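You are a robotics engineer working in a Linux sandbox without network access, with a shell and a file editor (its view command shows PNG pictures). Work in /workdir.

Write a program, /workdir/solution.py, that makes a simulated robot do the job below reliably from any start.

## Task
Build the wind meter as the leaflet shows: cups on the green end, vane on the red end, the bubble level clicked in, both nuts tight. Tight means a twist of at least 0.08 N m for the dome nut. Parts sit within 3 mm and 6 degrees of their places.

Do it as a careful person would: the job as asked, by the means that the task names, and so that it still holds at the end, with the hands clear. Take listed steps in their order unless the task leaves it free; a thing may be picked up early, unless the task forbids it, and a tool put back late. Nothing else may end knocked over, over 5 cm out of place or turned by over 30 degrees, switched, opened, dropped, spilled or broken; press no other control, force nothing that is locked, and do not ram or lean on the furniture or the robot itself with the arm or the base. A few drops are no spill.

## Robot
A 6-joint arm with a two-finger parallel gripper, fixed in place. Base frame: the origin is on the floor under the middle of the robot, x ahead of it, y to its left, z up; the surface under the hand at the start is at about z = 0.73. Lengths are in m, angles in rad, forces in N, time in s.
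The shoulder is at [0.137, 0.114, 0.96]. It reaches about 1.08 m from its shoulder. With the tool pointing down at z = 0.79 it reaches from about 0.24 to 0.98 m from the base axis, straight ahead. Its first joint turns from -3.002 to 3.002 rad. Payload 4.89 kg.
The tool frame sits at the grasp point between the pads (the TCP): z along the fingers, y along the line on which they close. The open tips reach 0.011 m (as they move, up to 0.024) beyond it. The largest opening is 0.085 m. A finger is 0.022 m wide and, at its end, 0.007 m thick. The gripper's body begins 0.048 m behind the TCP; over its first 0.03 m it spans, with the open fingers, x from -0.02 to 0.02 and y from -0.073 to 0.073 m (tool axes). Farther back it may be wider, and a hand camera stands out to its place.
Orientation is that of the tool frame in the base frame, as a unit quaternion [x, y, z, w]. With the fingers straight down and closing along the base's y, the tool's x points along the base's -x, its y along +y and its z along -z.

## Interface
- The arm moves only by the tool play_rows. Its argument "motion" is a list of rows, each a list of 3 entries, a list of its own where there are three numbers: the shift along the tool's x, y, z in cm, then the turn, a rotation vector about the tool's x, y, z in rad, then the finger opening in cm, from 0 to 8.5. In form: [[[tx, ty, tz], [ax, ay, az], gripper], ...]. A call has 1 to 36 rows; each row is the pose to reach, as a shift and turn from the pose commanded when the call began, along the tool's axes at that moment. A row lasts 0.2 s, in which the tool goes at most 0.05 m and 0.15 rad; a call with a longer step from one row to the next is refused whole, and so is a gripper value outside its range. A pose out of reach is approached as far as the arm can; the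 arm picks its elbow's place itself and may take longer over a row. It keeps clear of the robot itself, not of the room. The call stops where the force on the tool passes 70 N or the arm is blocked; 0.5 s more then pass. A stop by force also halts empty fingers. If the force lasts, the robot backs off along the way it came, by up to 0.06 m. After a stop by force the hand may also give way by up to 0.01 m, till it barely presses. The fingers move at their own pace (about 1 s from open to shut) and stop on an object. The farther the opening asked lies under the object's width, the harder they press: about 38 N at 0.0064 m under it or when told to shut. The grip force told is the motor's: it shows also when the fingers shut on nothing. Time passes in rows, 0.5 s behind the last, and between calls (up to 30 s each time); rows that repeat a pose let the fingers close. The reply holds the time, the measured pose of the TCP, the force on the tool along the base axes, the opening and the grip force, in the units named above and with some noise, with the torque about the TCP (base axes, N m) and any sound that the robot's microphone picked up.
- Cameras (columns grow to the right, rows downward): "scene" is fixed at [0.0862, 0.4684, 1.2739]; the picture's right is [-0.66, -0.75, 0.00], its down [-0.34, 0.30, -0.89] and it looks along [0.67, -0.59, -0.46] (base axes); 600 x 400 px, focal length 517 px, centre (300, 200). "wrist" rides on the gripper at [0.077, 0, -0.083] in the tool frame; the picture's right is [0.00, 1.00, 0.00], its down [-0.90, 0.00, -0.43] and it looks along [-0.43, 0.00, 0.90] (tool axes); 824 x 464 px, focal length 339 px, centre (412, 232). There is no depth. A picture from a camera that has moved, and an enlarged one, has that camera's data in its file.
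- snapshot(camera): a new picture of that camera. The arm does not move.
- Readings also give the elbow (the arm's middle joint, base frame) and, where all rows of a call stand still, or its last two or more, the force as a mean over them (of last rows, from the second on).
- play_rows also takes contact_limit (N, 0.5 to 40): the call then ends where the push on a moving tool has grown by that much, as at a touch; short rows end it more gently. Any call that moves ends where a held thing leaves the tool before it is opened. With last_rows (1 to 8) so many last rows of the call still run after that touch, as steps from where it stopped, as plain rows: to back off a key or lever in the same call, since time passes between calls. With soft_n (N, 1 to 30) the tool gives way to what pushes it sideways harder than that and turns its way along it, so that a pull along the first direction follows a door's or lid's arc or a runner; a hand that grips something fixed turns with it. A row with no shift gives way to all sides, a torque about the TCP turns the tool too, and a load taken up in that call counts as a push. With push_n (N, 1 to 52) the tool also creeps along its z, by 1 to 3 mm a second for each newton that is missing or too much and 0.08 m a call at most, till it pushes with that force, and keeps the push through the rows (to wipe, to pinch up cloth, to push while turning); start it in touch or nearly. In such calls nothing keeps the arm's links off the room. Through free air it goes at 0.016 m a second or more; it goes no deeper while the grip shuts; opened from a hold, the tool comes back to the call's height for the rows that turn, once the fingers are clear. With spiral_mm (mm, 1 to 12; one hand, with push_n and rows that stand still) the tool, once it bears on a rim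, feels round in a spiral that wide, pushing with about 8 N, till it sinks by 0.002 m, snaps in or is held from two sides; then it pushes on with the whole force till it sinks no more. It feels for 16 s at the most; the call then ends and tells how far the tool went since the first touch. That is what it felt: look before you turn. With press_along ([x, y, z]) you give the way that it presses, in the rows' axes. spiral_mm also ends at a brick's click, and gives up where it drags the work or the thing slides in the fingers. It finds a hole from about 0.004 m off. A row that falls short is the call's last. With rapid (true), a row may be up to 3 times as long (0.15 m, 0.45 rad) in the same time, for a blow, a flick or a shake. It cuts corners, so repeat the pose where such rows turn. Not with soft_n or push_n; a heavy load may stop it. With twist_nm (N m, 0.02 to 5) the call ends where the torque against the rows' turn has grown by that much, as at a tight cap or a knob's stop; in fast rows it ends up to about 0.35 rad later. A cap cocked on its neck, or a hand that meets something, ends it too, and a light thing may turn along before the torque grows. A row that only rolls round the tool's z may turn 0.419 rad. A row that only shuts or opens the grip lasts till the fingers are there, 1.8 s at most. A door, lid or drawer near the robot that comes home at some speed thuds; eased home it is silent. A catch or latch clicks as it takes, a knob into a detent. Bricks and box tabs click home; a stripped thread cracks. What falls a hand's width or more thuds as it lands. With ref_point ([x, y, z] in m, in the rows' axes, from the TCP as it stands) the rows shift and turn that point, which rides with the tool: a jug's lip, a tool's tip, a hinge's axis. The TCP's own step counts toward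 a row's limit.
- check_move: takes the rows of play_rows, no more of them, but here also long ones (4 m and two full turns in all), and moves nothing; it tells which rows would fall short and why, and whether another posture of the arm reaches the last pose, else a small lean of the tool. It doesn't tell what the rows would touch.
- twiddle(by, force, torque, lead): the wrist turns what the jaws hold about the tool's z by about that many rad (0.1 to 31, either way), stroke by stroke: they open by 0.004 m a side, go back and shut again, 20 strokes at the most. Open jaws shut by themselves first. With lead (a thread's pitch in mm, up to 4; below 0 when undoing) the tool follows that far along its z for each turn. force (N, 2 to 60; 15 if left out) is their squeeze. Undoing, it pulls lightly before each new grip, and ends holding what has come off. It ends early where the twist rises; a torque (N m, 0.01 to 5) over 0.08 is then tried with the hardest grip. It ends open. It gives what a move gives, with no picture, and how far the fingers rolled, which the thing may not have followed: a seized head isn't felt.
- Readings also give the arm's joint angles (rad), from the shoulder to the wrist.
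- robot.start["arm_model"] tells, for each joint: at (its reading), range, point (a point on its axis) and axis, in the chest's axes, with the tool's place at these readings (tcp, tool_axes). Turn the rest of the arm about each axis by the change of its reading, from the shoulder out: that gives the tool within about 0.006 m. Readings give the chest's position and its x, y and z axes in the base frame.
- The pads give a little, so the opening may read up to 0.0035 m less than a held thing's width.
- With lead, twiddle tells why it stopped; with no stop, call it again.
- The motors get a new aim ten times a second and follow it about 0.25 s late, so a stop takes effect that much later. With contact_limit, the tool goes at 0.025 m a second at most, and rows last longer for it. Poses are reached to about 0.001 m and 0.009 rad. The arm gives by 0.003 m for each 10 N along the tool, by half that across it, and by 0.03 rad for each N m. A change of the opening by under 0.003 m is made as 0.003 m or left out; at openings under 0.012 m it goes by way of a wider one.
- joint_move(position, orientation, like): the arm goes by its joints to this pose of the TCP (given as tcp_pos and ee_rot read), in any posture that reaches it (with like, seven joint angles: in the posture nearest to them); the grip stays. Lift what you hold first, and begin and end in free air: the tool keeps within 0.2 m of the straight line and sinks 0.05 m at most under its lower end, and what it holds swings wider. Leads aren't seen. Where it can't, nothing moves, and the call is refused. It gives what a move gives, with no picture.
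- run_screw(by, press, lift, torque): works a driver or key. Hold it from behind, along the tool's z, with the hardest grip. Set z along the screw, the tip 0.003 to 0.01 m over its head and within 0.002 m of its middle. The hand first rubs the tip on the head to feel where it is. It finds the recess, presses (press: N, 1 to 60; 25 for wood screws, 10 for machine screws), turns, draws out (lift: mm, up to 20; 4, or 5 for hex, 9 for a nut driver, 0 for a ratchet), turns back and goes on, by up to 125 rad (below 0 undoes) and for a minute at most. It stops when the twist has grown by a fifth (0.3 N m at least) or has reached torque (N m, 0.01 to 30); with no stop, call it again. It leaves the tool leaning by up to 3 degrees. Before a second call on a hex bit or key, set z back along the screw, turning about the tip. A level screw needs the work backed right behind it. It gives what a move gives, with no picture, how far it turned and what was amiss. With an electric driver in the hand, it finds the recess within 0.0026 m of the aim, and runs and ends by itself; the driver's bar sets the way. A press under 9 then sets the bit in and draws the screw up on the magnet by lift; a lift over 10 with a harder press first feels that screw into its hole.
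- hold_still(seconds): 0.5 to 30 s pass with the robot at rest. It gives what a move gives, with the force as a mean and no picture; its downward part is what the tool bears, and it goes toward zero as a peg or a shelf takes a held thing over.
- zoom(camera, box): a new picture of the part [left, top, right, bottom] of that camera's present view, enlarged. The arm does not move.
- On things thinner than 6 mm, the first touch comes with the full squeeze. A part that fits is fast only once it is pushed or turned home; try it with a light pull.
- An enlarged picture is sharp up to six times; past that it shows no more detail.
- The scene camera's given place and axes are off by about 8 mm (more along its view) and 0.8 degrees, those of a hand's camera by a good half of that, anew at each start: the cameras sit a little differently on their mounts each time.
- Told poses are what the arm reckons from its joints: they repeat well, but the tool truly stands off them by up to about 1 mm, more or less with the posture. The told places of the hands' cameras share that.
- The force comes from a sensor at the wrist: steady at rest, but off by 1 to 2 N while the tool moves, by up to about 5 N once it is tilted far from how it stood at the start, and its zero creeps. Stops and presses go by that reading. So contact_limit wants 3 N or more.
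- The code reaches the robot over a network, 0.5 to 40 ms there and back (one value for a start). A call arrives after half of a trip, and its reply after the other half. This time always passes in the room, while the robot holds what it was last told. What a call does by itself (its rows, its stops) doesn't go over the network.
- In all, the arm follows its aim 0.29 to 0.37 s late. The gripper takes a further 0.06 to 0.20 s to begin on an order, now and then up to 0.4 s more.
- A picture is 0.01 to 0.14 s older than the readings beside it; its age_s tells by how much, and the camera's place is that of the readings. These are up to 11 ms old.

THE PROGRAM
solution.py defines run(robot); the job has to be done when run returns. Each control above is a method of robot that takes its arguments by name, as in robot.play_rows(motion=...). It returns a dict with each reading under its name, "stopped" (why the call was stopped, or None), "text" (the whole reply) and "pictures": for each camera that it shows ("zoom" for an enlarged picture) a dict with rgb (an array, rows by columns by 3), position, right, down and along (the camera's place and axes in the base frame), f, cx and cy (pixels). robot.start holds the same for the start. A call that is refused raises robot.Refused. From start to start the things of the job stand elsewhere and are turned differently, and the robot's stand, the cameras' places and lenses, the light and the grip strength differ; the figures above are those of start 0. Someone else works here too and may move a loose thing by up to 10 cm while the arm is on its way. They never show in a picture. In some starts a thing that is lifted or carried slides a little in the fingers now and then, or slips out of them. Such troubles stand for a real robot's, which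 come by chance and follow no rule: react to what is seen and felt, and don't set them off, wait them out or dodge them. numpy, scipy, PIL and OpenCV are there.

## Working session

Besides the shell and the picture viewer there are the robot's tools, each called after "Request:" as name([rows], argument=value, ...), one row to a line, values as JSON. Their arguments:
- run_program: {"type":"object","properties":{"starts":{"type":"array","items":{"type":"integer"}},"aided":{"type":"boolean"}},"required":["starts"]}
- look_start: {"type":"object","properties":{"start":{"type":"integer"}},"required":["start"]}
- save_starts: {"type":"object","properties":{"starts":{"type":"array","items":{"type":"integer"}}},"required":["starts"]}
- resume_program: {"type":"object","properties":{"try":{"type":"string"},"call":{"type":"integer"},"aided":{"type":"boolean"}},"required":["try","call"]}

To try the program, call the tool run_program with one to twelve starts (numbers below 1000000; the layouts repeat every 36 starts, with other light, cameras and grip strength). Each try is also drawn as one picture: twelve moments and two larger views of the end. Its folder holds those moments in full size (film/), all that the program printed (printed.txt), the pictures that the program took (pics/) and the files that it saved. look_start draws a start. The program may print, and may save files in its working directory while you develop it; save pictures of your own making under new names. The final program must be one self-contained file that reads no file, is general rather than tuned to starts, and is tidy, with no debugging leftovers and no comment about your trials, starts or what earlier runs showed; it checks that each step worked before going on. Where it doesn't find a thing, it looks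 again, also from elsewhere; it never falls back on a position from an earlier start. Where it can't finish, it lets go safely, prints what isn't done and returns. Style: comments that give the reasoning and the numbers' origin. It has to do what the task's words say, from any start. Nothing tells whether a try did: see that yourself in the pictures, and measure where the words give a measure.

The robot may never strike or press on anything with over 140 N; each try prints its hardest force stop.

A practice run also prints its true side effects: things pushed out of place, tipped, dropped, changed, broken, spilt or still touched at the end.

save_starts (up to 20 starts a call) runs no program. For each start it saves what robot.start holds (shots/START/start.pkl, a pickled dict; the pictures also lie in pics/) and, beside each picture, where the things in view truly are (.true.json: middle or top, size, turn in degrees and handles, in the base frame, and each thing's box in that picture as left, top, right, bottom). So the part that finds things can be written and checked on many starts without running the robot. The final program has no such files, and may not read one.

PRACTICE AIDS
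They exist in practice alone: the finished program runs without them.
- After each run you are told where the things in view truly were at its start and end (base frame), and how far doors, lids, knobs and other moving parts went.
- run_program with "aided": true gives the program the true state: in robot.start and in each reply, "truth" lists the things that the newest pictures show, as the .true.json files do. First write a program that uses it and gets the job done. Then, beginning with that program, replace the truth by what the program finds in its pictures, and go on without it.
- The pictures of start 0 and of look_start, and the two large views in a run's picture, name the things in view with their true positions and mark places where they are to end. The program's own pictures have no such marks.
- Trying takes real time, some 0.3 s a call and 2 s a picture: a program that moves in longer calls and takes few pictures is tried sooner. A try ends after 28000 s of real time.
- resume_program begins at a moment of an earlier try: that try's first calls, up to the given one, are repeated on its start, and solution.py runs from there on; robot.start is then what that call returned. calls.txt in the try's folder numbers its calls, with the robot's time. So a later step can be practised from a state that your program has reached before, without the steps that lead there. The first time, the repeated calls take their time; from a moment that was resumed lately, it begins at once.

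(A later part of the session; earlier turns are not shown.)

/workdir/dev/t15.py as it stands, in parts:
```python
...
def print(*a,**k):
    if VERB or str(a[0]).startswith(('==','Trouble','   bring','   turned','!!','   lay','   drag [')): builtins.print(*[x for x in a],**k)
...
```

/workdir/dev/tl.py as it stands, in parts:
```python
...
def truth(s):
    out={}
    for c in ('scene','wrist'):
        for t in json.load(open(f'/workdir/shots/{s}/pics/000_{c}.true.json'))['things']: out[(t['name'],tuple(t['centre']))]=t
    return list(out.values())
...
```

```bash
cd /workdir/dev; sed -n 1,330p p8_job.py
```

```text
# ----------------------------------------------------------------------------------------
# The job
# ----------------------------------------------------------------------------------------

TIGHT = 0.14    # N m; the 0.08 asked for, and room for the wrist's sensor to read high
LEVEL_HEIGHT = 51.7 * MM


class End:
    """One end of the cross arm: its shaft, and the heights in mm at which its parts come to sit."""

    def __init__(self, offset, top, heights, sockets):
        self.offset, self.top = offset, top * MM
        self.heights = {shape: height * MM for shape, height in heights.items()}
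        self.sockets = sockets      # what goes into the hub, by the socket's angle
        self.filled = {}
        self.tip = None             # where the shaft's tip is
        self.measured = False       # whether its height has been seen too
        self.parts = []

    def part(self, *shapes):
        return next((part for part in self.parts if part.shape in shapes), None)

    @property
    def rotor(self):
        """The hub and what stands in its sockets."""
        return [part for part in self.parts if part.shape in HUBS + PEGGED]

    def seat(self, shape):
        return shift(self.tip + (self.heights[shape] - self.top) * Z)


def socket_at(angle):
    """A part's place in a hub's frame."""
    return turn(angle * Z) @ shift([SOCKET_RADIUS, 0, HUB_FACE + STEM_HALF])


def about(point, angle):
    return shift(point) @ turn(angle * Z) @ shift(-point)


class Job(Hands):
    def __init__(self, robot):
        super().__init__(robot)
        self.green = End(GREEN, 135.6, {SPEED_SENSOR: 51.5, TALL_HOUSING: 51.8, BEARING: 98.4, CUP_HUB: 104.5, NUT: 126.6},
                         {angle * DEG: CUP for angle in (0, 120, 240)})
        self.red = End(RED, 113.6, {DIRECTION_SENSOR: 51.5, SHORT_HOUSING: 51.8, BEARING: 76.4, VANE_HUB: 82.5, NUT: 104.6},
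                       {np.pi: TAIL, 0.0: POINTER})
        self.ends = self.green, self.red
        self.fitted = []

    # Keeping track

    @property
    def cross_arm(self):
        return self.all(CROSS_ARM)[0]

    @property
    def north(self):
        """The way that the arrow on the cross arm points."""
        return heading(self.red.tip - self.green.tip)

    @property
    def loose(self):
        return [thing for thing in self.things if thing.shape in PARTS and thing not in self.fitted]

    @property
    def wanted(self):
        """The parts that should be lying about."""
        shapes = list(PARTS)
        for thing in self.fitted + [self.held] * bool(self.held):
            shapes.remove(thing.shape)
        return shapes

    def loose_parts(self, shape):
        """Those of a shape: first any that the cups will overhang, then lying ones, which like a free hub."""
        found = [thing for thing in self.loose if thing.shape is shape]
        if not found:
            raise Trouble(f"the {shape.name} is not in sight")
        found = [thing for thing in found if thing.score > 0.45] or found
        return sorted(found, key=lambda part: (min(length((part.place[:3, 3] - self.green.tip)[:2]), 0.16),
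                                               part.place[2, 2] > 0.9, -self.space(part).tree.query(part.middle)[0]))

    def take_stock(self, views):
        plan = self.plan_of(views)
        self.things = take_stock(plan, FIXTURES, [])
        if not self.all(CROSS_ARM):
            raise Trouble("the cross arm is not in sight")
        self.things += take_stock(plan, PARTS, self.things)
        self.things += [Thing(BEARING_STAND, raised(t.place, -ORIGIN_HEIGHT[BEARING])) for t in self.all(BEARING)]
        for end in self.ends:
            end.tip = apply(self.cross_arm.place @ end.offset, end.top * Z)
        print("   stock", len(self.things), [(t.shape.name[:9], round(t.score, 2)) for t in self.things if t.score < 0.45])    #DEV

    def find_everything(self):
        views = self.first_survey()
        self.take_stock(views)
        if not any(self.calibrate_on(bearing, views)
                   for bearing in sorted(self.all(BEARING), key=lambda thing: length(thing.middle - self.arm.base))):
            raise Trouble("the camera could not be squared up")
        self.take_stock(views)
        if len(self.loose) < len(PARTS):
            self.survey_again(20 * DEG)

    def survey_again(self, slant=0.0):
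        views = self.overview(slant)
        for found in take_stock(self.plan_of(views), FIXTURES, []):
            for known in self.all(found.shape) or [found]:
                if found.shape is CROSS_ARM:
                    # Once the housings are on, its two ends look alike.
                    place = found.place @ turn((found.place[:3, 0] @ known.place[:3, 0] < 0) * np.pi * Z)
                    if length(apply(place, CROSS_ARM.skin) - known.points).max() > 4 * MM:
                        self.move_assembly(place @ inverse(known.place))
                else:
                    self.things = [thing for thing in self.things if thing is not known] + [found]
        kept = [thing for thing in self.things if thing not in self.loose]
        plan = self.plan_of(views, [self.cross_arm] + self.fitted)
        self.things = kept + take_stock(plan, self.wanted, [t for t in kept if t.shape is not BEARING_STAND])
        print("   again", len(self.loose), "of", len(self.wanted), [(t.shape.name[:9], round(t.score, 2)) for t in self.loose if t.score < 0.45])    #DEV

    def move_assembly(self, change):
        for thing in [self.cross_arm] + self.fitted:
            thing.place = change @ thing.place
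        for end in self.ends:
            end.tip = apply(change, end.tip)

    def note_tip(self, end, tip):
        for part in end.parts:
            part.place = shift(tip - end.tip) @ part.place
        end.tip = tip
        middle = (self.green.tip + self.red.tip) / 2
        self.cross_arm.place = shift([*middle[:2], MAT_TOP]) @ turn(self.north * Z)

    def note_turn(self, end, angle):
        for part in end.rotor:
            part.place = about(end.tip, angle) @ part.place

    def note_fitted(self, part, seat, end):
        part.place = seat
        self.fitted.append(part)
        end.parts.append(part)

    def note_loose(self, part, end):
        self.fitted.remove(part)
        end.parts.remove(part)
        end.filled = {angle: other for angle, other in end.filled.items() if other is not part}

    def find_tip(self, end, near):
        """Look at a shaft's tip, and a bearing that sits on it: twice, unless its height is known."""
        place, views = shift(end.tip), []
        shape = assembled("tip", [(SHAFT_TIP, SAME)] + [(BEARING, inverse(place) @ part.place) for part in end.parts
                                                         if part.shape is BEARING and part.middle[2] > end.tip[2] - 12 * MM])
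        points = apply(place, shape.skin[shape.skin[:, 2] > -9 * MM])
        for slant in (0,) if end.measured else (30 * DEG, 0):
            views.append(self.look_at([self.cross_arm] + end.parts, points, near, slant, views, distance=0.14))
            views[-1].covers = end.rotor[:1]
            place = locate(views[-1:], shape, place, 9 * MM)[0]
            place = locate(views[-1:], shape, place, 2 * MM)[0]
        place, met = fit(views, shape, place, slack([3, 3, 0.1 if end.measured else 2], 0.01))
        print("   tip", round(met, 2), show(place)[:3], "moved", (place[:3, 3] - end.tip) / MM); tile("tip", views, shape, place)    #DEV
        if met < 0.5:
            raise Trouble("the tip of a shaft is not where it was")
        end.measured = True
        self.note_tip(end, place[:3, 3])

    def find_rotor(self, end, near):
        """Look from two sides at a hub, which may have turned on its shaft. Gives the views."""
        hub, views = end.rotor[0], []
        top = end.part(NUT) or Thing(SHAFT_TIP, shift(end.tip))
        whole = assembled("rotor", [(part.shape, inverse(hub.place) @ part.place) for part in end.rotor + [top]])
        place, points = hub.place, hub.middle + 1.4 * (hub.points - hub.middle)
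        for slant in (0, 35 * DEG):
            views.append(self.look_at([self.cross_arm] + end.parts, points, near, slant, views))
            if len(views) == 1:
                place = locate(views, whole, place, 6 * MM, 60 * DEG if hub.shape is CUP_HUB else np.pi)[0]
        place, met = locate(views, whole, place, 2 * MM, 4 * DEG)
        if len(end.filled) < len(end.sockets):
            # Parts droop in their sockets, so the hub alone gives the last tenths.
            for view in views:
                view.covers = [Thing(part.shape, place @ inverse(hub.place) @ part.place) for part in end.rotor[1:]]
            place, met = fit(views, hub.shape, place, slack([2, 2, 0.5], [0.05, 0.05, 3]))
        print("   rotor", round(met, 2), show(place), "moved", show(inverse(hub.place) @ place)); tile("rotor", views, hub.shape if len(end.filled) < len(end.sockets) else whole, place)    #DEV
        if met < 0.3:
            raise Trouble(f"the {hub.shape.name} is not where it was")
        self.note_turn(end, heading(place[:3, 0]) - heading(hub.place[:3, 0]))
        self.note_tip(end, end.tip + (place[:3, 3] - hub.place[:3, 3]) * (1, 1, 0))
        return views

    def over(self, end):
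        return shift(end.tip + 60 * MM * Z) @ pointing_down(self.arm.bearing(end.tip))

    # Moves that several steps share

    def plan_pick(self, shape, grips, seats, travel, spared=()):
        """A part that can be taken to one of the seats, its grip and the seat's number."""
        for _ in range(5):
            parts = self.loose_parts(shape)
            for part in parts:
                self.inspect(part)
                choice = self.choose_grip(part, grips, seats, travel, spared)
                if choice is not None:
                    return part, *choice
            overhanging = [end for end in self.ends for other in end.rotor[1:]
                           if length((other.points - parts[0].middle)[:, :2]).min() < 0.09]
            if overhanging and self.holders(parts[0]):
                self.turn_rotor(overhanging[0], 45 * DEG)
                raise Trouble(f"the {overhanging[0].rotor[0].shape.name} had to be turned out of the way")
            if not any(self.lay_nearer(part) for part in parts):
                self.drag_clear(parts[0])
                self.survey_again()
        raise Trouble(f"there is no room to take the {shape.name}")

    def carry(self, shape, grips, ends, seat, travel, yaws=YAWS):
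        """Take a round part, unless it is in the hand already, and hold it just over its way in.

        seat is a function, as the cross arm is looked at on the way. Gives the place aimed at.
        """
        if self.held and self.held.shape is not shape:
            self.put_aside()
        if not self.held:
            self.take(*self.plan_pick(shape, grips, [(seat() @ turn(yaw * Z), 0) for yaw in yaws], travel)[:2])
        turned = turn(yaws[self.choose_seat([seat() @ turn(yaw * Z) for yaw in yaws], travel)] * Z)
        for end in ends:
            self.find_tip(end, self.hand_for(raised(seat() @ turned, travel + 20 * MM)))
        place = seat() @ turned
        self.go(self.hand_for(raised(place, travel + 15 * MM)))
        self.check_held()
        self.arm.settle(self.hand_for(raised(place, travel + 3 * MM)))
        return place

    def slide_down(self, shape, grips, end, seat, yaws=YAWS):
        """Carry a part to a shaft that it slides on freely, and lower it to its seat. Gives that."""
        travel = max(end.tip[2] - seat()[2, 3], 0)
        place = self.carry(shape, grips, [end], seat, travel, yaws)
        # The rows are short where the bore meets the tip and, 10 mm on, the step at the thread's end.
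        bore = travel - 20 * MM * (shape in (TALL_HOUSING, SHORT_HOUSING))
        stages = (bore + 3 * MM, 3 * MM), (max(bore - 16 * MM, 5 * MM), 1.5 * MM), (5 * MM, 3 * MM), (-5 * MM, 1 * MM)
        self.lower(place, stages, 2 * MM, bore - 3 * MM, self.north)
        return place

    def push(self, height, hardest, end=None, sound=None):
        """Push down toward a height, 2.5 mm or about 5 N at a time. Gives how far short the tool stayed.

        A thing that slid is home, or caught, once it stands 16 N more. The cross arm starts to
        tip at 8 N on an end, 65 mm outside its foot; aiming inward holds it up by its shaft.
        """
        arm = self.arm
        arm.move(rest=2)
        start, zero, force, inward, sliding = arm.aim, arm.force, 0.0, np.zeros(3), np.inf
        sag, depth, step = start[2, 3] - arm.place[2, 3], 0.0, 2.5 * MM
        for _ in range(40):
            before, depth = arm.place[2, 3], depth + step
            if end:
                lever = 65 * MM / (before - MAT_TOP - 20 * MM)
                inward = unit((self.cross_arm.middle - end.tip) * (1, 1, 0)) * max(force - 4, 0) * lever
            stopped = arm.move(shift(inward / STIFFNESS - depth * Z) @ start, step=5 * MM, rest=2)
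            force, short, gone = arm.force[2] - zero[2], arm.place[2, 3] - height, before - arm.place[2, 3]
            print("      push %.1f" % (short / MM), arm.force, (arm.place[:2, 3] - start[:2, 3]) / MM, arm.width, re.findall("ft_torque: (.*)", arm.told)[-1:])    #DEV
            slides = gone > 0.7 * step and force > 8
            step, sliding = 5 * MM if slides and short > 11 * MM else 2.5 * MM, force if slides else sliding
            if stopped or force > min(hardest, sliding + 16) or short < -3 * MM or (sound and sound in arm.told):
                break
        arm.move(shift((arm.place[2, 3] + sag - start[2, 3] + 0.5 * MM) * Z) @ start, step=5 * MM, rest=2)
        for _ in range(4):
            # The foot may have slid meanwhile: follow the shaft until it no longer pulls sideways.
            pull = (arm.force - zero) * (1, 1, 0)
            print("      eased %.1f" % ((arm.place[2, 3] - height) / MM), arm.force, (arm.place[:2, 3] - start[:2, 3]) / MM, arm.width)    #DEV
            if length(pull) < 2:
                break
            arm.move(shift(pull / (1.4 * STIFFNESS)) @ arm.aim, rest=2)
        return short

    def tips_over(self, top, clear):
        """Bring the shut fingertips clear above top, whose y is the line to close on. Gives the hand on it."""
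        arm = self.arm
        hands = [top @ pads_on(0, yaw, 0, 0, 0) for yaw in (0, np.pi)]
        hands = [hand for hand in hands if arm.solve(raised(hand, clear)) is not None]
        if not hands:
            raise Trouble("there is no room to press")
        hand = min(hands, key=lambda h: abs(arm.solve(raised(h, clear))[5] - arm.joints[5]))
        self.go(raised(hand, clear), 0)
        return hand

    def press_with_tips(self, hand, hardest, end=None, sound=None):
        """From above, touch what stands at hand, push on it and come back up."""
        arm = self.arm
        clear = arm.aim[2, 3] - hand[2, 3]
        arm.settle(raised(hand, clear))
        arm.feel(-(clear + 2 * MM) * Z, step=2 * MM)
        print("   tips touch %.1f" % ((arm.place[2, 3] - hand[2, 3]) / MM), arm.width)    #DEV
        short = self.push(hand[2, 3], hardest, end, sound)
        self.rise(clear - short)
        return short

    def turn_rotor(self, end, angle):
        """Turn a hub on its shaft by its rim. The pads sit 6 mm toward a socket, clear of the other two."""
        arm, hub, space = self.arm, end.rotor[0], self.space(*end.rotor)
        width = HOLDS[hub.shape][0] * MM
        options = []
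        for socket, yaw, lean in itertools.product(end.sockets, (0, np.pi), LEANS[:5]):
            hand = hub.place @ turn(socket * Z) @ shift(6 * MM * X) @ pads_on(7 * MM, yaw, lean, width, 0)
            path = [about(hub.place[:3, 3], share * angle) @ hand for share in np.linspace(0, 1, 13)]
            joints = [arm.solve(raised(hand, 40 * MM)) for hand in path]
            if (all(j is not None for j in joints) and np.abs(np.diff(joints, axis=0)).max() < 1
                    and min(hand_gap(path[0], width + PLAY, part.points) for part in end.rotor) > 1.5 * MM
                    and min(space.gap(hand, width + PLAY) for hand in path) > 1.5 * MM):
                options.append((10 * abs(lean) + abs(joints[0][5] - arm.joints[5]), path))
        if not options:
            raise Trouble(f"the {hub.shape.name} cannot be turned")
        path = min(options, key=lambda option: option[0])[1]
        self.go(raised(path[0], 40 * MM), width + PLAY)
        arm.move(raised(path[0], 28 * MM))
        if not arm.feel(-28 * MM * Z, step=3 * MM):
            arm.grip(width - SQUEEZE)
            stopped = arm.move(*path[1:], rest=2, twist_nm=0.3)
            print("   turned", np.degrees(angle), arm.width, arm.force, stopped, re.findall("ft_torque.*", arm.told)[-2:])    #DEV
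            self.note_turn(end, heading(arm.place[:3, 1]) - heading(path[0][:3, 1]))
            arm.grip(width + PLAY)
        self.rise(path[0][2, 3] + 40 * MM - arm.aim[2, 3])

    # The steps

    def bring_near(self):
        """Slide the cross arm in a little if the fingers cannot point straight down over a shaft."""
        arm, cross_arm, width = self.arm, self.cross_arm, 28 * MM

        def in_reach(change, spare=5 * MM):
            change = shift(spare * level_way(arm.bearing(cross_arm.middle))) @ change
```

```bash
cd /workdir/dev; sed -n 331,640p p8_job.py; cat p9_run.py; cat t19.py st.py lg.sh
```

```text
            tips = [apply(change, end.tip) for end in self.ends]
            return all(arm.solve(shift(tip + 63 * MM * Z) @ pointing_down(arm.bearing(tip))) is not None for tip in tips)

        if in_reach(SAME):
            return
        space, middle, inward = self.space(cross_arm), cross_arm.place[:3, 3], arm.bearing(cross_arm.middle) + np.pi
        # It stays within 4 cm and 24 degrees of where it stood.
        moves = sorted(itertools.product(np.arange(0, 41, 5) * MM, np.arange(-75, 76, 25) * DEG, np.arange(-24, 25, 3) * DEG),
                       key=lambda move: length(np.divide(move, (50 * MM, 10, 30 * DEG))))
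        hands = [cross_arm.place @ pads_on(38 * MM, yaw, lean, width, 0) for lean in LEANS[:3] for yaw in (0, np.pi)]
        for way, veer, turned in moves:
            changes = [shift(share * way * level_way(inward + veer)) @ about(middle, share * turned) for share in (0, 0.5, 1)]
            if in_reach(changes[-1], 8 * MM) and all(
                    space.tree.query(apply(change, cross_arm.points))[0].min() > 4 * MM for change in changes[1:]):
                hand = next((hand for hand in hands if arm.solve(raised(hand, 40 * MM)) is not None
                             and all(space.gap(change @ hand, width + PLAY) > 4 * MM for change in changes)), None)
                if hand is not None:
                    break
        else:
            raise Trouble("there is no room to bring the cross arm within reach")
        print("   bring", way, np.degrees([veer, turned]))    #DEV
        self.go(raised(hand, 40 * MM), width + PLAY)
        arm.move(raised(hand, 22 * MM))
        if arm.feel(-22 * MM * Z, step=3 * MM) or abs(arm.grip(width - SQUEEZE) - width) > 3 * MM:
            arm.grip(width + PLAY)
            self.rise(30 * MM)
            raise Trouble("the fingers missed the cross arm")
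        before = arm.place
        arm.move(raised(hand, 2 * MM), raised(changes[-1] @ hand, 2 * MM), changes[-1] @ hand, step=4 * MM, rest=2)
        print("   dragged", show(inverse(changes[-1] @ hand) @ arm.place), arm.force)    #DEV
        self.move_assembly(changes[-1] if length((arm.place - changes[-1] @ before)[:3, 3]) < 3 * MM else SAME)
        arm.grip(width + PLAY)
        self.rise(40 * MM)
        self.survey_again()
        if not in_reach(SAME, 2 * MM):
            raise Trouble("the cross arm did not come within reach")

    def click_level_in(self):
        arm = self.arm

        def seat():
            return shift(np.mean([end.tip + (LEVEL_HEIGHT - end.top) * Z for end in self.ends], 0))

        for _ in range(3):
            place = self.carry(LEVEL, round_grips(LEVEL), self.ends, seat, 3 * MM)
            arm.told = ""
            self.push(self.hand_for(place)[2, 3] - 0.5 * MM, 45, sound="snap")
            level = self.let_go(25 * MM)
            if "snap" not in arm.told:
                # The fingers may slide along it before it clicks; their tips cannot.
                self.inspect(level)
                if length((level.place - place)[:2, 3]) > 1.2 * MM:
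                    continue
                hand = self.tips_over(raised(self.cross_arm.place, place[2, 3] + 12 * MM - MAT_TOP), 12 * MM)
                if self.press_with_tips(raised(hand, -0.5 * MM), 55, sound="snap") > 1 * MM and "snap" not in arm.told:
                    continue
            level.place = place
            self.fitted.append(level)
            return
        raise Trouble("the bubble level does not click in")

    def slide_on(self, shape, end):
        """Sensors, housings and hubs slide freely down their shaft."""
        yaws = {VANE_HUB: [self.north], CUP_HUB: self.arm.bearing(end.tip) + np.array([90, 210, 330]) * DEG}.get(shape, YAWS)
        seat = self.slide_down(shape, round_grips(shape), end, lambda: end.seat(shape), yaws)
        self.note_fitted(self.let_go(end.top - end.heights[shape] + 15 * MM), seat, end)

    def press_bearing_on(self, end, drift):
        """It takes up to 30 N all the way: more than the pads hold, and a fingertip would cock it.

        So it is only started on the tip, and then driven home with the other end's hub.
        """
        arm, travel = self.arm, end.top - end.heights[BEARING]
        if end.part(BEARING):
            self.find_tip(end, self.over(end))
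        else:
            place = self.carry(BEARING, round_grips(BEARING, LEANS[:3]), [end], lambda: raised(end.seat(BEARING), travel - MM), MM)
            arm.feel(-7 * MM * Z)
            self.push(self.hand_for(place)[2, 3], 11, end)
            self.note_fitted(self.let_go(18 * MM), place, end)
        bearing = end.part(BEARING)
        for tries in range(5):
            height = self.bearing_height(end)
            if height < 1.5 * MM:
                bearing.place = end.seat(BEARING)
                return
            if height < 4.5 * MM and tries % 2:
                self.put_aside()
                self.centre_housing(end)
            self.slide_down(drift, BOSS_GRIPS, end, lambda: raised(end.seat(BEARING), height + 6 * MM))
            self.drive(end, (6 + tries) * DEG)
            bearing.place = shift(apply(arm.place @ self.held.place, -6 * MM * Z))
            end.tip = np.r_[bearing.place[:2, 3], end.tip[2]]
            if arm.feel((end.tip[2] + 6 * MM - bearing.place[2, 3]) * Z, 7, 4 * MM):
                print("   CAUGHT", arm.force)    #DEV
            self.find_tip(end, arm.aim)
        raise Trouble("the ball bearing is not home")

    def drive(self, end, lean):
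        """Push a bearing down with the hub that rests on it.

        Until the shaft has entered the hub, only friction of about 0.3 passes the inward force
        on, and a tight bearing needs 0.4. So the hub first leans, as the bearing's play allows,
        and goes in strokes too short to tip the cross arm far.
        """
        arm, leaning, before = self.arm, 0.0, np.inf
        axis = unit(np.cross(self.cross_arm.middle - end.tip, Z))
        for _ in range(5):
            face = apply(arm.place, self.held.place[:3, 3])
            threaded = face[2] < end.tip[2] - 3 * MM
            if not threaded and face[2] > before - 1 * MM:
                return
            for angle in lean * np.array([0] if threaded else [1, 0.7, 0.4, 0]):
                hand = shift(face) @ turn((angle - leaning) * axis) @ shift(-face) @ arm.aim
                if arm.solve(hand) is not None:
                    break
            arm.move(hand)
            print("   stroke", threaded, np.degrees(angle), (face - end.tip) / MM)    #DEV
            leaning, before = angle, face[2]
            stroke = face[2] - 6 * MM - end.seat(BEARING)[2, 3] if threaded else 2 * MM
            self.push(arm.place[2, 3] - stroke, 48, end)
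            if threaded:
                return

    def bearing_height(self, end):
        """How far a bearing stands over its seat. Under load the arm's own height tells that too loosely."""
        bearing, seat, travel = end.part(BEARING), end.seat(BEARING), end.top - end.heights[BEARING]
        points = np.r_[apply(seat, BEARING.skin), apply(raised(seat, travel), BEARING.skin)]
        view = self.look_at([self.cross_arm] + end.parts, points, self.arm.aim, 35 * DEG)
        places = spread(raised(seat, travel / 2), (shift, Z, travel / 2 + 1 * MM, 0.5 * MM))
        place = places[rate_places([view], BEARING, places, 0.8 * MM).argmax()]
        if place[2, 3] < seat[2, 3] + travel / 2:
            place[:2, 3] = fit([view], SHAFT_TIP, shift(end.tip), slack([1, 1, 0.05], 0.01))[0][:2, 3]
        bearing.place, met = fit([view], BEARING, place, slack([0.2, 0.2, 2], 0.01))
        print("   bearing", round(met, 2), show(inverse(seat) @ bearing.place)); tile("bearing", [view], BEARING, bearing.place)    #DEV
        if met < 0.4:
            self.note_loose(bearing, end)
            raise Trouble("the ball bearing did not stay on its shaft")
        return bearing.place[2, 3] - seat[2, 3]

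    def centre_housing(self, end):
        """A housing has more play on its shaft than the bearing has in its recess, whose rim may so be in the way."""
        arm, housing = self.arm, end.part(TALL_HOUSING, SHORT_HOUSING)
        space, (width, tips) = self.space(*end.parts), np.array(HOLDS[housing.shape]) * MM
        hands = [housing.place @ pads_on(tips, yaw, lean, width) for yaw in YAWS for lean in LEANS[:3]]
        hand = max(hands, key=lambda hand: self.merit(space, hand, width, 50 * MM, MAT_TOP) + 9 * abs(hand[2, 2]))
        self.go(raised(hand, 65 * MM), width + PLAY)
        if not arm.feel(-65 * MM * Z, step=4 * MM):
            arm.grip(width - SQUEEZE)
            if self.rub(self.north, -2 * MM):
                arm.move(hand, step=1 * MM)
            arm.grip(width + PLAY)
        self.rise(hand[2, 3] + 65 * MM - arm.aim[2, 3])
        self.find_tip(end, arm.aim)

    def plug_in(self, shape, end, count=1):
        """Stand a cup, the tail or the pointer in a socket, unless so many are there already."""
        if sum(part.shape is shape for part in end.parts) < count:
            self.stand_in_socket(shape, end)
        else:
            self.find_rotor(end, self.over(end))
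        self.check_plugged(end, *list(end.filled.items())[-1])

    def stand_in_socket(self, shape, end):
        arm, hub = self.arm, end.rotor[0]
        free = [angle for angle, kind in end.sockets.items() if kind is shape and angle not in end.filled]
        if not self.held:
            turns = np.arange(-180, 180, 15) * DEG
            options = list(itertools.product(free, turns))
            seats = [(hub.place @ socket_at(angle + turned), (3 + abs(turned)) * bool(turned)) for angle, turned in options]
            # The hub may be turned first, so its other parts count as they stand to the socket.
            others = np.concatenate([apply(inverse(socket_at(free[0])) @ socket_at(angle), kind.skin)
                                     for angle, kind in end.sockets.items() if angle != free[0]])
            grips = [grip for grip in stem_grips(shape) if hand_gap(grip.hand, grip.width + PLAY, others) > 3 * MM]
            part, grip, number = self.plan_pick(shape, grips, seats, 2 * PEG_DEPTH, end.rotor[1:])
            if options[number][1]:
                self.turn_rotor(end, options[number][1])
                self.inspect(part)
            self.take(part, grip)
        angle = free[self.choose_seat([hub.place @ socket_at(angle) for angle in free], 2 * PEG_DEPTH)]
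        self.find_rotor(end, self.hand_for(raised(hub.place @ socket_at(angle), 40 * MM)))
        seat = hub.place @ socket_at(angle)
        self.go(self.hand_for(raised(seat, 32 * MM)), flipped=is_sideways(self.hand_for(seat)))
        self.check_held()
        arm.settle(self.hand_for(raised(seat, PEG_DEPTH + 5 * MM)))
        self.lower(seat, ((-4 * MM, 1 * MM),), 4.5 * MM)
        end.filled[angle] = self.let_go(30 * MM)
        self.note_fitted(end.filled[angle], seat, end)

    def check_plugged(self, end, angle, part):
        """A part's play lets it droop by some 5 degrees, which lifts its head by 1 mm, until the nut is on."""
        hub = end.rotor[0]
        for _ in range(2):
            try:
                self.inspect(part, [2, 4, 6])
            except Trouble:
                self.note_loose(part, end)
                raise
            seen, part.place = part.place, hub.place @ socket_at(angle)
            self.note_turn(end, wrap(heading(seen[:3, 0]) - heading(part.place[:3, 0])))
            off = inverse(part.place) @ seen
            print("   sits", show(off))    #DEV
            if length(off[:2, 3]) < 3.5 * MM and off[2, 3] < 2.5 * MM and off[2, 2] > np.cos(11 * DEG):
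                return
            self.press_with_tips(self.tips_over(part.place @ shift([4 * MM, 0, STEM_HALF]), 22 * MM), 10, end)
        raise Trouble(f"the {part.shape.name} does not sit in its socket")

    def align(self, end):
        """Turn a rotor as the leaflet draws it: a cup toward the middle, the pointer along the arrow."""
        hub = end.rotor[0]
        for _ in range(3):
            self.find_rotor(end, self.over(end))
            angle = wrap(self.north - heading(hub.place[:3, 0]), 2 * np.pi / (3 if hub.shape is CUP_HUB else 1))
            print("   off north %.1f" % np.degrees(angle))    #DEV
            if abs(angle) < 3 * DEG:
                return
            self.turn_rotor(end, angle)

    def screw_nut_on(self, end):
        """The thread takes six turns, after which the twist rises."""
        arm, width, travel = self.arm, HOLDS[NUT][0] * MM, end.top - end.heights[NUT]
        if not end.part(NUT):
            seat = self.carry(NUT, round_grips(NUT, LEANS[:1]), [end], lambda: end.seat(NUT), travel)
            arm.feel(-9 * MM * Z)
            print("   nut touch", show(inverse(seat) @ arm.place @ self.held.place))    #DEV
            arm.move(raised(arm.aim, -1.5 * MM))
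            self.things.append(self.held)
            self.note_fitted(self.held, raised(seat, 6 * MM), end)
            self.held, arm.loaded = None, False
        else:
            hand = shift(end.part(NUT).place[:3, 3]) @ pads_on(3 * MM, arm.bearing(end.tip), 0, width)
            self.go(raised(hand, 25 * MM), width + PLAY)
            if arm.feel(-25 * MM * Z, step=3 * MM):
                self.rise(25 * MM)
                raise Trouble("the fingers met something at a dome nut")
        nut, turned, stopped = end.part(NUT), 0.0, None
        for _ in range(6):
            rolled, stopped = arm.twiddle(min(31, 52 - turned), TIGHT)
            turned += rolled
            if stopped or turned > 48:
                break
        arm.grip(max(arm.width, width + PLAY))
        self.rise(30 * MM)
        nut.place = end.seat(NUT)
        views = self.find_rotor(end, self.over(end))
        places = spread(raised(end.seat(NUT), 3 * MM), (shift, Z, 5 * MM, 0.3 * MM))
        nut.place, met = fit(views, NUT, places[rate_places(views, NUT, places, 0.3 * MM).argmax()], slack([1, 1, 1], 0.01))
        print("   nut", round(met, 2), round(turned, 1), stopped, show(inverse(end.seat(NUT)) @ nut.place)); tile("nut", views, NUT, nut.place)    #DEV
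        if met < 0.3:
            self.note_loose(nut, end)
            raise Trouble("a dome nut did not stay on its shaft")
        if "twist" not in (stopped or "") or nut.place[2, 3] - end.seat(NUT)[2, 3] > 2 * MM:
            raise Trouble("a dome nut is not tight")

    def steps(self):
        """The leaflet's steps, in its order."""
        green, red = self.ends
        return [("find the parts", self.find_everything),
                ("bring the cross arm within reach", self.bring_near),
                ("click the bubble level in", self.click_level_in),
                ("put the speed sensor on", self.slide_on, SPEED_SENSOR, green),
                ("put the direction sensor on", self.slide_on, DIRECTION_SENSOR, red),
                ("put the tall housing on", self.slide_on, TALL_HOUSING, green),
                ("put the short housing on", self.slide_on, SHORT_HOUSING, red),
                ("press the green end's bearing on", self.press_bearing_on, green, VANE_HUB),
                ("press the red end's bearing on", self.press_bearing_on, red, CUP_HUB),
                ("put the cup hub on", self.slide_on, CUP_HUB, green),
                ("put the vane hub on", self.slide_on, VANE_HUB, red),
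                ("plug the first cup in", self.plug_in, CUP, green, 1),
                ("plug the second cup in", self.plug_in, CUP, green, 2),
                ("plug the third cup in", self.plug_in, CUP, green, 3),
                ("plug the tail in", self.plug_in, TAIL, red),
                ("plug the pointer in", self.plug_in, POINTER, red),
                ("turn the cups as drawn", self.align, green),
                ("turn the vane as drawn", self.align, red),
                ("screw the green end's nut tight", self.screw_nut_on, green),
                ("screw the red end's nut tight", self.screw_nut_on, red)]

    def attempt(self, step, *arguments):
        """Do a step. After a trouble, look over the bench again, each time from elsewhere, and retry."""
        for slant in (None, 0.0, 20 * DEG, -12 * DEG, 10 * DEG, 0.0):
            try:
                if slant is not None:
                    self.recover(slant)
                return step(*arguments)
            except (Trouble, self.arm.robot.Refused) as trouble:
                print(f"Trouble: {trouble}")
                last = trouble
        raise Trouble(last)

    def recover(self, slant):
        """A part that is still in the hand gets one more try; after that it is taken afresh."""
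        if self.held and not self.arm.holding:
            self.held, self.arm.loaded = None, False
        if self.all(CROSS_ARM):
            self.survey_again(slant)
        if not self.fit_to_use:
            self.put_aside()
        self.fit_to_use = False

    def put_aside(self):
        if self.held and self.arm.holding:
            places = self.spare_places(self.held)
            self.set_down(places[self.choose_seat([place for place, _ in places], 10 * MM, [cost for _, cost in places])][0])

    def withdraw(self):
        """Lay down what the hand still holds, and stand clear of the work."""
        self.put_aside()
        spot = self.arm.base + 0.45 * level_way(heading(self.arm.place[:3, 3] - self.arm.base)) + 0.07 * Z
        self.go(shift(spot) @ pointing_down(self.arm.bearing(spot)))


def run(robot):
    job = Job(robot)
    steps = job.steps()
    try:
        while steps:
            job.attempt(*steps[0][1:])
            steps.pop(0)
        print("The wind meter is built.")
    except Trouble as trouble:
        print(f"Giving up, as {trouble}. Not done: {'; '.join(step[0] for step in steps)}.")
    try:
        job.withdraw()
    except (Trouble, robot.Refused) as trouble:
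        print(f"The hand stays where it is, as {trouble}.")
exec(open('/workdir/dev/st.py').read())
job=state('025_start8/state_424.pkl')
c=[t for t in job.loose if t.shape is CUP][0]; rack=job.all(CUP_RACK)[0]
print(show(c.place),show(rack.place),show(inverse(rack.place)@c.place))
for t in job.things: print(t.shape.name,show(t.place), round(cKDTree(t.points).query(c.points)[0].min()*1e3,1))
G=rough_grips(CUP); here=job.space(c,loaded=False); floor=c.points[:,2].min(); print('floor',floor)
out=[]
for g in G:
    h=g.on(c)
    if h[2,2]>-.6: continue
    gaps=[here.gap(shift(k*way_out(h))@h,g.width+PLAY,False,floor) for k in (.0015,.015,.045)]
    own=hand_gap(h,g.width+7*MM,c.points)
    out.append((min(min(gaps),own)*1e3,g.width*1e3,g.cost,own*1e3,*np.array(gaps)*1e3,*show(h)))
out.sort(key=lambda o:-o[0])
for o in out[:8]: print(np.array(o))
print()
for o in [o for o in out if o[1]>7][:12]: print(np.array(o))
"""load a pickled job state offline"""
exec(open('/workdir/dev/tl.py').read())
import re,builtins
src=open('/workdir/dev/d_dev.py').read()
class Spy: pass
exec(src[src.index('def load_state'):src.index('def resume_state')])
def state(f):
    return load_state('/workdir/runs/'+f,Spy())
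def tile(*a,**k): pass
np.set_printoptions(precision=2, suppress=True, linewidth=200)
#!/bin/bash
# compact log: lg.sh run
head -3000 /workdir/runs/$1/log.txt | sed -E 's/stops so far: [0-9]+, the hardest at [0-9]+ N( \| )?//; s/\(the readings are from after.*//; s/np.float64//g; s/ +/ /g; s/\[ /[/g; s/ \]/]/g; s/-0\. /0 /g; s/\. / /g' | grep -vE '^ \[[0-9]+ [a-z_]+\] $' | grep -v '^ tile' | cut -c1-${2:-220}
```

```bash
cd /workdir/dev; ./lg.sh 025_start8 200 | awk '/^## 13/{p=1} p' | head -70; ls /workdir/runs/025_start8 | grep -v '^t0\|^held\|^t1' | head -40; python t19.py; cat tl.py; cat ed.py
```

```text
## 13 plug the third cup in call 424 t 727.3 wall 765
 seen wind cup 0.8 [762.5 115.1 750.4 101.6 -5.2 42.1] moved [0 0 0 0.1 0 -0.2]
 drag [749.1 169.1 796.3 30 0 180.] [714.5 189.1 796.3 30 0 180.]
 [432 play_rows] stopped in row 26: CONTACT
 drag touch [0.9 0 26.8 0 0.1 -0.] [0.5 0.1 1.6]
 again 5 of 5 []
 seen wind cup 0.45 [797.2 149.7 755.4 147.6 0.3 -91.9] moved [4.4 -11.7 0.1 1.5 0.8 7.6]
 drag [750 179.8 796.1 30 0 180.] [715.3 199.8 796.1 30 0 180.]
 drag touch [0.9 0.5 18.7 -0.1 0 -0.1] [0.4 0.9 1.3]
 again 5 of 5 []
 seen wind cup 0.34 [798.3 159.8 759.7 154.9 8.6 -87.8] moved [8.3 -19.6 -0.5 9.9 -0.3 11.2]
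Trouble: the wind cup is not where it was
 again 5 of 5 []
 seen wind cup 0.36 [797.7 160.1 759.3 154 10.4 -85.5] moved [8.5 -18.9 -0.1 11.4 0.3 12.6]
Trouble: the wind cup is not where it was
 again 5 of 5 []
 seen wind cup 0.29 [798 156 748.9 151.2 0.2 -81.3] moved [14.2 -10.3 9.3 1.3 5.8 14.2]
Trouble: the wind cup is not where it was
 again 5 of 5 []
 seen wind cup 0.37 [799.5 159.6 761.7 154.7 11.9 -96.4] moved [1.8 -15.8 -0.9 10.1 -0.3 -4.5]
Trouble: the wind cup is not where it was
 again 5 of 5 []
 seen wind cup 0.3 [797.7 158.3 755.6 153.8 6.5 -79.] moved [12.2 -17.2 5 7 2.1 16.]
Trouble: the wind cup is not where it was
calls.txt
film
film.png
log.txt
pics
printed.txt
solution.py
state_150.pkl
state_240.pkl
state_331.pkl
state_341.pkl
state_365.pkl
state_389.pkl
state_424.pkl
[762.48 115.15 750.42 101.51  -5.07  42.24] [846.26 141.62 738.03  90.07   0.    -0.  ] [-26.37  83.82  12.39  11.44  -5.07  42.24]
leaflet [1022.94  -83.16  730.     -1.88    0.      0.  ] 261.8
cross arm [834.57 -54.54 738.   -98.54   0.     0.  ] 82.8
cup rack [846.26 141.62 738.03  90.07   0.    -0.  ] 3.8
vane rack [ 844.6  -288.45  738.08  -89.82    0.      0.  ] 379.0
dome nut [685.3  159.08 737.98   0.12  -0.    -0.  ] 39.2
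wind cup [762.48 115.15 750.42 101.51  -5.07  42.24] 0.0
dome nut [643.53 -63.67 737.96   0.12  -0.    -0.  ] 192.1
vane pointer [ 882.27 -288.76  764.49  -89.61    0.     -0.  ] 412.3
vane tail [ 807.3  -288.45  764.5   -89.86   -0.     -0.  ] 397.0
bearing stand [ 704.72 -253.93  737.99    0.12   -0.     -0.  ] 351.9
bearing stand [704.38 105.8  737.99   0.12  -0.    -0.  ] 31.7
bubble level [836.27 -54.31 789.52  30.     0.     0.  ] 174.3
speed sensor [851.45  59.66 788.93  60.     0.     0.  ] 93.7
direction sensor [ 816.88 -168.38  788.9     0.      0.      0.  ] 272.9
tall housing [851.45  59.66 788.93  15.     0.     0.  ] 88.8
short housing [ 816.88 -168.38  788.9    15.      0.      0.  ] 267.5
ball bearing [851.59  58.88 836.33   0.     0.     0.  ] 124.1
ball bearing [ 817.54 -167.96  814.3     0.      0.      0.  ] 281.0
cup hub [851.59  58.88 842.43 -26.58   0.     0.  ] 120.0
vane hub [ 817.54 -167.96  820.4   -98.64    0.      0.  ] 271.0
wind cup [863.58  52.88 861.43 -26.58   0.     0.  ] 146.0
wind cup [850.79  72.26 861.43  93.42   0.     0.  ] 112.1
floor 0.7368798708235709
[  0.     6.     2.48   1.6    0.     0.    21.87 741.23 132.13 768.16  80.56  13.67 130.63]
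[  0.     6.     3.7    2.99   0.     9.44  30.   746.77 132.85 772.65  87.02  19.02 147.93]
[  0.     6.     4.92   2.6    0.     5.81  30.   753.34 133.95 775.27  95.08  22.21 166.26]
[   0.      6.      2.48    1.6     0.      0.     21.87  741.23  132.13  768.16  -99.44  -13.67 -130.63]
[   0.      6.      3.7     2.99    0.      9.44   30.    746.77  132.85  772.65  -92.98  -19.02 -147.93]
[   0.      6.      4.92    2.6     0.      5.81   30.    753.34  133.95  775.27  -84.92  -22.21 -166.26]
[  0.     6.     2.69   2.99   0.     6.21  30.   747.81 138.3  769.48  78.44  30.67 144.3 ]
[  0.     6.     3.91   2.6    0.     2.49  30.   753.21 139.21 771.63  91.02  35.76 164.27]

[  -3.5     8.      2.5     1.26   -3.5     9.94   30.    738.61  109.46  759.49 -171.74   32.61  173.98]
[  -5.18    8.      1.5     1.26   -5.18    8.27   29.09  739.64  109.82  757.82 -171.74   32.61  173.98]
[  -6.92    8.      2.5     2.2    -6.92    6.53   29.1   735.14  109.23  754.2  -174.05   47.51  172.48]
[  -8.26    8.      1.5     2.2    -8.26    5.19   27.1   736.56  109.65  752.86 -174.05   47.51  172.48]
[-1000.       8.       1.5      2.2  -1000.   -1000.   -1000.     736.56   109.65   752.86     5.95   -47.51  -172.48]
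[-1000.       8.       2.5      2.2  -1000.   -1000.   -1000.     735.14   109.23   754.2      5.95   -47.51  -172.48]
[-1000.       8.       1.5      1.26 -1000.   -1000.      29.09   739.64   109.82   757.82     8.26   -32.61  -173.98]
[-1000.       8.       2.5      1.26 -1000.   -1000.      30.     738.61   109.46   759.49     8.26   -32.61  -173.98]
import glob,json,pickle,time,sys,os
from PIL import Image
for f in sorted(glob.glob("/workdir/dev/p[1-8]*.py")): exec(compile(open(f).read(),f,'exec'))
np.set_printoptions(precision=4, suppress=True, linewidth=200)
def load(f):
    d=json.load(open(f[:-4]+'.json')); d={k:(np.array(v) if isinstance(v,list) else v) for k,v in d.items()}
    d['rgb']=np.array(Image.open(f).convert('RGB')); return d
COR0=shift(np.array([-2.9213,-0.7908,-0.7435])*MM)@turn(np.array([-13.6588,3.9999,10.2507])*MM)
def zooms(run): return sorted(glob.glob(f'/workdir/runs/{run}/pics/*zoom.png'))
def draw(v,items,crop=True,size=400,gamma=.7):
    im=(255*(v.rgb/255.)**gamma).astype(np.uint8).copy(); allp=[]
    for sh,T in items:
        uv=v.project(apply(T,v.outline(sh,T,900)[0])); allp.append(uv)
    uv=np.concatenate(allp)
    if len(uv)==0: return np.zeros((size,size,3),np.uint8)
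    lo,hi=uv.min(0),uv.max(0); c=(lo+hi)/2; h=(hi-lo).max()/2*1.12+5; k=size/2/h
    M=np.array([[-k,0,size/2+k*c[0]],[0,-k,size/2+k*c[1]]]); im=cv2.warpAffine(im,M,(size,size),flags=cv2.INTER_CUBIC)
    for p in uv@M[:,:2].T+M[:,2]:
        x,y=np.round(p).astype(int)
        if 0<=x<size-1 and 0<=y<size-1: im[y:y+1+(size>380),x:x+1+(size>380)]=(255,0,255)
    return im
def sheet(rows,f='/workdir/pics/m.png'):
    R=[np.hstack([np.pad(i,((0,max(j.shape[0] for j in r)-i.shape[0]),(0,4),(0,0))) for i in r]) for r in rows]
    Image.fromarray(np.vstack([np.pad(r,((0,4),(0,max(j.shape[1] for j in R)-r.shape[1]),(0,0))) for r in R])).save(f)
def grid(tiles,n,f='/workdir/pics/m.png'): sheet([tiles[i:i+n] for i in range(0,len(tiles),n)],f)
def show(T): return np.r_[T[:3,3]*1e3,Rotation.from_matrix(T[:3,:3]).as_euler('ZYX',degrees=True)].round(2)
def sharp(vs,sh,T,sig=.2*MM):
    s=[]
    for v in vs:
        P,W=v.outline(sh,T,700)
        if len(P)<8: continue
        px=v.pixel_size(T[:3,3]); _,_,off,st=v.steps_across(apply(T,P),W@T[:3,:3].T,8)
        s.append((st**2/(st**2+FAINT**2)*np.exp(-.5*(off/max(.8,sig/px))**2)).max(1).mean())
    return np.mean(s)
def tune(make,dims,sets,sl,steps=(.5,.25,.12)):
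    dims=dict(dims); Ts=[T for vs,T in sets]
    def ev(d,refit):
        sh=make(**d); tot=0; out=[]
        for (vs,_),T in zip(sets,Ts):
            if refit: T,_=fit(vs,sh,T,sl,reach=.6*MM)
            out.append(T); tot+=sharp(vs,sh,T)
        return tot/len(sets),out
    for st in steps:
        best,Ts=ev(dims,True)
        for k in dims:
            for sg in (1,-1):
                while True:
                    d=dict(dims);d[k]+=sg*st; s,t=ev(d,REFIT)
                    if s>best+1e-4: best,dims,Ts=s,d,t
                    else: break
    print(make(**dims).name,round(best,3),{k:round(v,2) for k,v in dims.items()},[show(T) for T in Ts][:2]); return dims,Ts
REFIT=True
at=lambda x,y,z=.738,a=0: shift([x,y,z])@turn(a*DEG*Z)
class R_: pass
def start_of(s): return pickle.load(open(f'/workdir/shots/{s}/start.pkl','rb'))
def truth(s):
    out={}
    for c in ('scene','wrist'):
        for t in json.load(open(f'/workdir/shots/{s}/pics/000_{c}.true.json'))['things']: out[(t['name'],tuple(t['centre']))]=t
    return list(out.values())
def mount_of(s):
    st=start_of(s); return inverse(pose(Rotation.from_quat(st['ee_rot']).as_matrix(),st['tcp_pos']))@told_camera(st['pictures']['wrist'])
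def view_of(f,s,cor=SAME,op=.085): d=load(f); return View(d,cor,told_camera(d)@inverse(mount_of(s%36 if not os.path.exists(f'/workdir/shots/{s}') else s)),op)
def overview(s): return [view_of(f,s) for f in zooms(f'007_start{s}')[:6]]
SS=(1,3,4,5,6,7,8,9,12,16)
SH={v.name:v for v in list(globals().values()) if isinstance(v,Shape)}
def over(v,items,scale=1):
    im=v.rgb.copy()
    for sh,T in items:
        for x,y in v.project(apply(T,v.outline(sh,T,900)[0])).round().astype(int):
            if 0<=x<im.shape[1] and 0<=y<im.shape[0]: im[y,x]=(255,0,255)
    return cv2.resize(im[::-1,::-1],None,fx=scale,fy=scale,interpolation=cv2.INTER_AREA)
def cor_of(run,s):
    """recompute the calibration of a run from its pictures"""
    import re
    l=[x for x in open(f'/workdir/runs/{run}/log.txt') if x.strip().startswith('calibration [')][0]
    a=np.array(re.findall(r'-?\d+\.?\d*',l),float)
    return shift(a[:3]*MM)@pose(Rotation.from_euler('ZYX',a[3:6],degrees=True).as_matrix())

def edit(f,*pairs):
    f='/workdir/dev/'+f; s=open(f).read()
    for a,b in zip(pairs[::2],pairs[1::2]):
        if isinstance(a,tuple):
            i=s.index(a[0]); j=len(s) if a[1] is None else s.index(a[1],i+1); s=s[:i]+b+s[j:]
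        else:
            assert s.count(a)>=1,(f,a); s=s.replace(a,b)
    open(f,'w').write(s)
```

```bash
cd /workdir/dev; ls /workdir/shots; python - <<'E'
exec(open('/workdir/dev/tl.py').read())
for s in range(18):
    try: T=truth(s)
    except Exception as e: print(s,'none'); continue
    print(s,[(t['name'][:9],np.round(np.array(t['centre'])*1e3).astype(int).tolist(),t.get('turn')) for t in T if 'cup' in t['name'] and 'hub' not in t['name']])
print(T[0])
E
cat t15.py
```

```text
0
1
10
11
12
13
14
15
16
17
2
3
4
5
6
7
8
9
0 [('wind cup', [839, 267, 744], None), ('wind cup', [800, 126, 764], None), ('wind cup', [738, 126, 764], None)]
1 [('wind cup', [940, 293, 744], None), ('wind cup', [818, 260, 751], None), ('wind cup', [646, 194, 744], None)]
2 [('wind cup', [810, 239, 744], None), ('wind cup', [750, 176, 764], None), ('wind cup', [598, 177, 744], None)]
3 [('wind cup', [1027, 267, 743], None), ('wind cup', [900, 226, 764], None), ('wind cup', [838, 226, 764], None)]
4 [('wind cup', [900, 258, 744], None), ('wind cup', [848, 310, 748], None), ('wind cup', [613, 235, 744], None)]
5 [('wind cup', [970, 154, 743], None), ('wind cup', [845, 75, 764], None), ('wind cup', [783, 75, 764], None)]
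6 [('wind cup', [417, 848, 738], None), ('wind cup', [360, 740, 751], None), ('wind cup', [289, 660, 750], None)]
7 [('wind cup', [1013, 206, 736], None), ('wind cup', [849, 192, 749], None), ('wind cup', [719, 163, 744], None)]
8 [('wind cup', [874, 279, 744], None), ('wind cup', [850, 176, 764], None), ('wind cup', [760, 150, 752], None)]
9 [('wind cup', [652, -484, 746], None), ('wind cup', [582, -486, 764], None), ('wind cup', [539, -441, 764], None)]
10 [('wind cup', [1025, 291, 742], None), ('wind cup', [949, 265, 746], None), ('wind cup', [838, 226, 764], None)]
11 [('wind cup', [886, 187, 744], None), ('wind cup', [800, 126, 764], None), ('wind cup', [646, 109, 744], None)]
12 [('wind cup', [1041, 304, 739], None), ('wind cup', [900, 276, 764], None), ('wind cup', [838, 276, 764], None)]
13 [('wind cup', [851, 288, 744], None), ('wind cup', [757, 258, 746], None), ('wind cup', [688, 226, 764], None)]
14 [('wind cup', [938, 236, 744], None), ('wind cup', [850, 226, 764], None), ('wind cup', [788, 226, 764], None)]
15 [('wind cup', [905, 334, 736], None), ('wind cup', [750, 276, 764], None), ('wind cup', [688, 276, 764], None)]
16 [('wind cup', [942, 214, 739], None), ('wind cup', [828, 209, 747], None), ('wind cup', [738, 176, 764], None)]
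17 [('wind cup', [862, 126, 764], None), ('wind cup', [800, 126, 764], None), ('wind cup', [738, 126, 764], None)]
{'name': 'cross arm on its foot', 'centre': [0.817, -0.098, 0.806], 'size': [0.269, 0.1, 0.136], 'yaw': -51.0, 'tilt': 0, 'foot_top_z': [0.738, 0.874], 'box': [358, 388, 516, 464]}
"""offline smoke test of the planning: perfect robot, stubbed vision"""
exec(open('/workdir/dev/tl.py').read())
import re,traceback,builtins
VERB='-v' in sys.argv
def print(*a,**k):
    if VERB or str(a[0]).startswith(('==','Trouble','   bring','   turned','!!','   lay','   drag [')): builtins.print(*[x for x in a],**k)
def tile(*a,**k): pass
def dump_held(*a): pass
def locate(views,shape,place,*a,**k): return place,.9
def fit(views,shape,place,*a,**k): return place,.9
search=fit
def rate_places(views,shape,places,*a,**k):
    r=np.zeros(len(places)); r[len(places)//2 if shape is not NUT else 7]=1; return r
class Fake:
    class Refused(Exception): pass
    def __init__(s,n):
        s.start=start_of(n); s.P=pose(Rotation.from_quat(s.start['ee_rot']).as_matrix(),s.start['tcp_pos']); s.flip=False; s.w=.085; s.cmd=.085; s.n=0; s.t=0; s.pics=0
        s.mount=inverse(s.P)@told_camera(s.start['pictures']['wrist']); s.j=np.array(s.start['joint angles']); s.tw=0
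    def reply(s,**k):
        s.n+=1
        return dict(dict(tcp_pos=s.P[:3,3].copy(),ee_rot=Rotation.from_matrix(s.P[:3,:3]).as_quat(),ft_force=[0,0,0],grip_width=s.w,text='snap',stopped=None),**{'joint angles':s.j},**k)
    def setp(s,P):
        s.P=P; j=s.arm.solve(P,s.flip)
        if j is None: print('!! out of reach',show(P),s.flip)
        else:
            if np.abs(j-s.j[s.arm.real]).max()>1 and not s.jump: print('!! joint jump',j,s.j[s.arm.real])
            s.j=s.j.copy(); s.j[s.arm.real]=j
        s.jump=False
    jump=False
    def play_rows(s,motion,**k):
        P0=s.P; last=SAME; assert len(motion)<=36
        for t,a,g in motion:
            M=pose(turn(a)[:3,:3],np.array(t)/100); d=inverse(last)@M; last=M
            assert length(d[:3,3])<=.05 and length(turn_vector(d))<=.15,show(d); assert 0<=g<=8.5
            s.setp(P0@M); s.t+=.2
        g/=100; s.t+=.6
        if abs(g-s.cmd)>1e-6:
            s.w=max(g+.007,.006)-(.001 if g==0 else 0) if g<s.cmd and length(last[:3,3])<1e-6 else g; s.cmd=g
        return s.reply()
    def zoom(s,camera,box):
        C=s.P@s.mount; s.pics+=1; s.n+=1
        return dict(pictures=dict(zoom=dict(rgb=np.zeros((20,30,3),np.uint8),position=C[:3,3],right=C[:3,0],down=C[:3,1],along=C[:3,2],f=339,cx=15,cy=10)))
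    def joint_move(s,position,orientation,like):
        s.flip=like[s.arm.real[4]]<0; s.jump=True; s.setp(pose(Rotation.from_quat(orientation).as_matrix(),position)); return s.reply()
    def twiddle(s,**k):
        s.tw+=1; s.w=s.cmd=.032; return s.reply(**{'fingers rolled':19,'stopped':None if s.tw%2 else 'twist'})
for n in [int(a) for a in sys.argv[1:] if a[0]!='-']:
    rb=Fake(n); job=Job(rb); rb.arm=job.arm; cor,job.mat,things=pickle.load(open(f'/tmp/k{n}.pkl','rb'))
    job.things=[Thing(SH[a],b) for a,b in things]
    job.things += [Thing(BEARING_STAND, raised(t.place, -ORIGIN_HEIGHT[BEARING])) for t in job.all(BEARING)]
    for t in job.things:
        if t.shape in PEGGED and job.holders(t): t.place=shift([*t.place[:2,3],.7645])@turn(heading(t.place[:3,0])*Z)
    for end in job.ends: end.tip = apply(job.cross_arm.place @ end.offset, end.top * Z)
    job.survey_again=lambda s=0: job.overview(s)
    def drag(part,job=job):
        Hands.drag_clear(job,part); part.place=shift((job.arm.place[:3,3]-apply(part.place,BOWL))*(1,1,0))@part.place
    job.drag_clear=drag
    job.lower=lambda seat,*a,job=job: job.arm.move(job.hand_for(seat))
    def bh(end,job=job,st={}):
        Job.bearing_height(job,end); st[id(end)]=st.get(id(end),0)+1; return [.036,.003,0][min(st[id(end)],3)-1]
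    job.bearing_height=bh
    job.overview(); t0=time.time(); print('==',n,[round(np.degrees(np.arctan2(t.place[2,1],t.place[2,2]))) for t in job.all(CUP)])
    try:
        for st in job.steps()[1:]:
            t1=time.time(); job.attempt(*st[1:]); print('#',st[0],rb.n,round(rb.t),round(time.time()-t1,1))
            if time.time()-t1>15: print('!! slow',st[0],round(time.time()-t1))
        job.withdraw()
    except Exception: print('!!',st[0],traceback.format_exc()[-700:])
    print('== calls',rb.n,'pics',rb.pics,'t',round(rb.t),'cpu',round(time.time()-t0))
```

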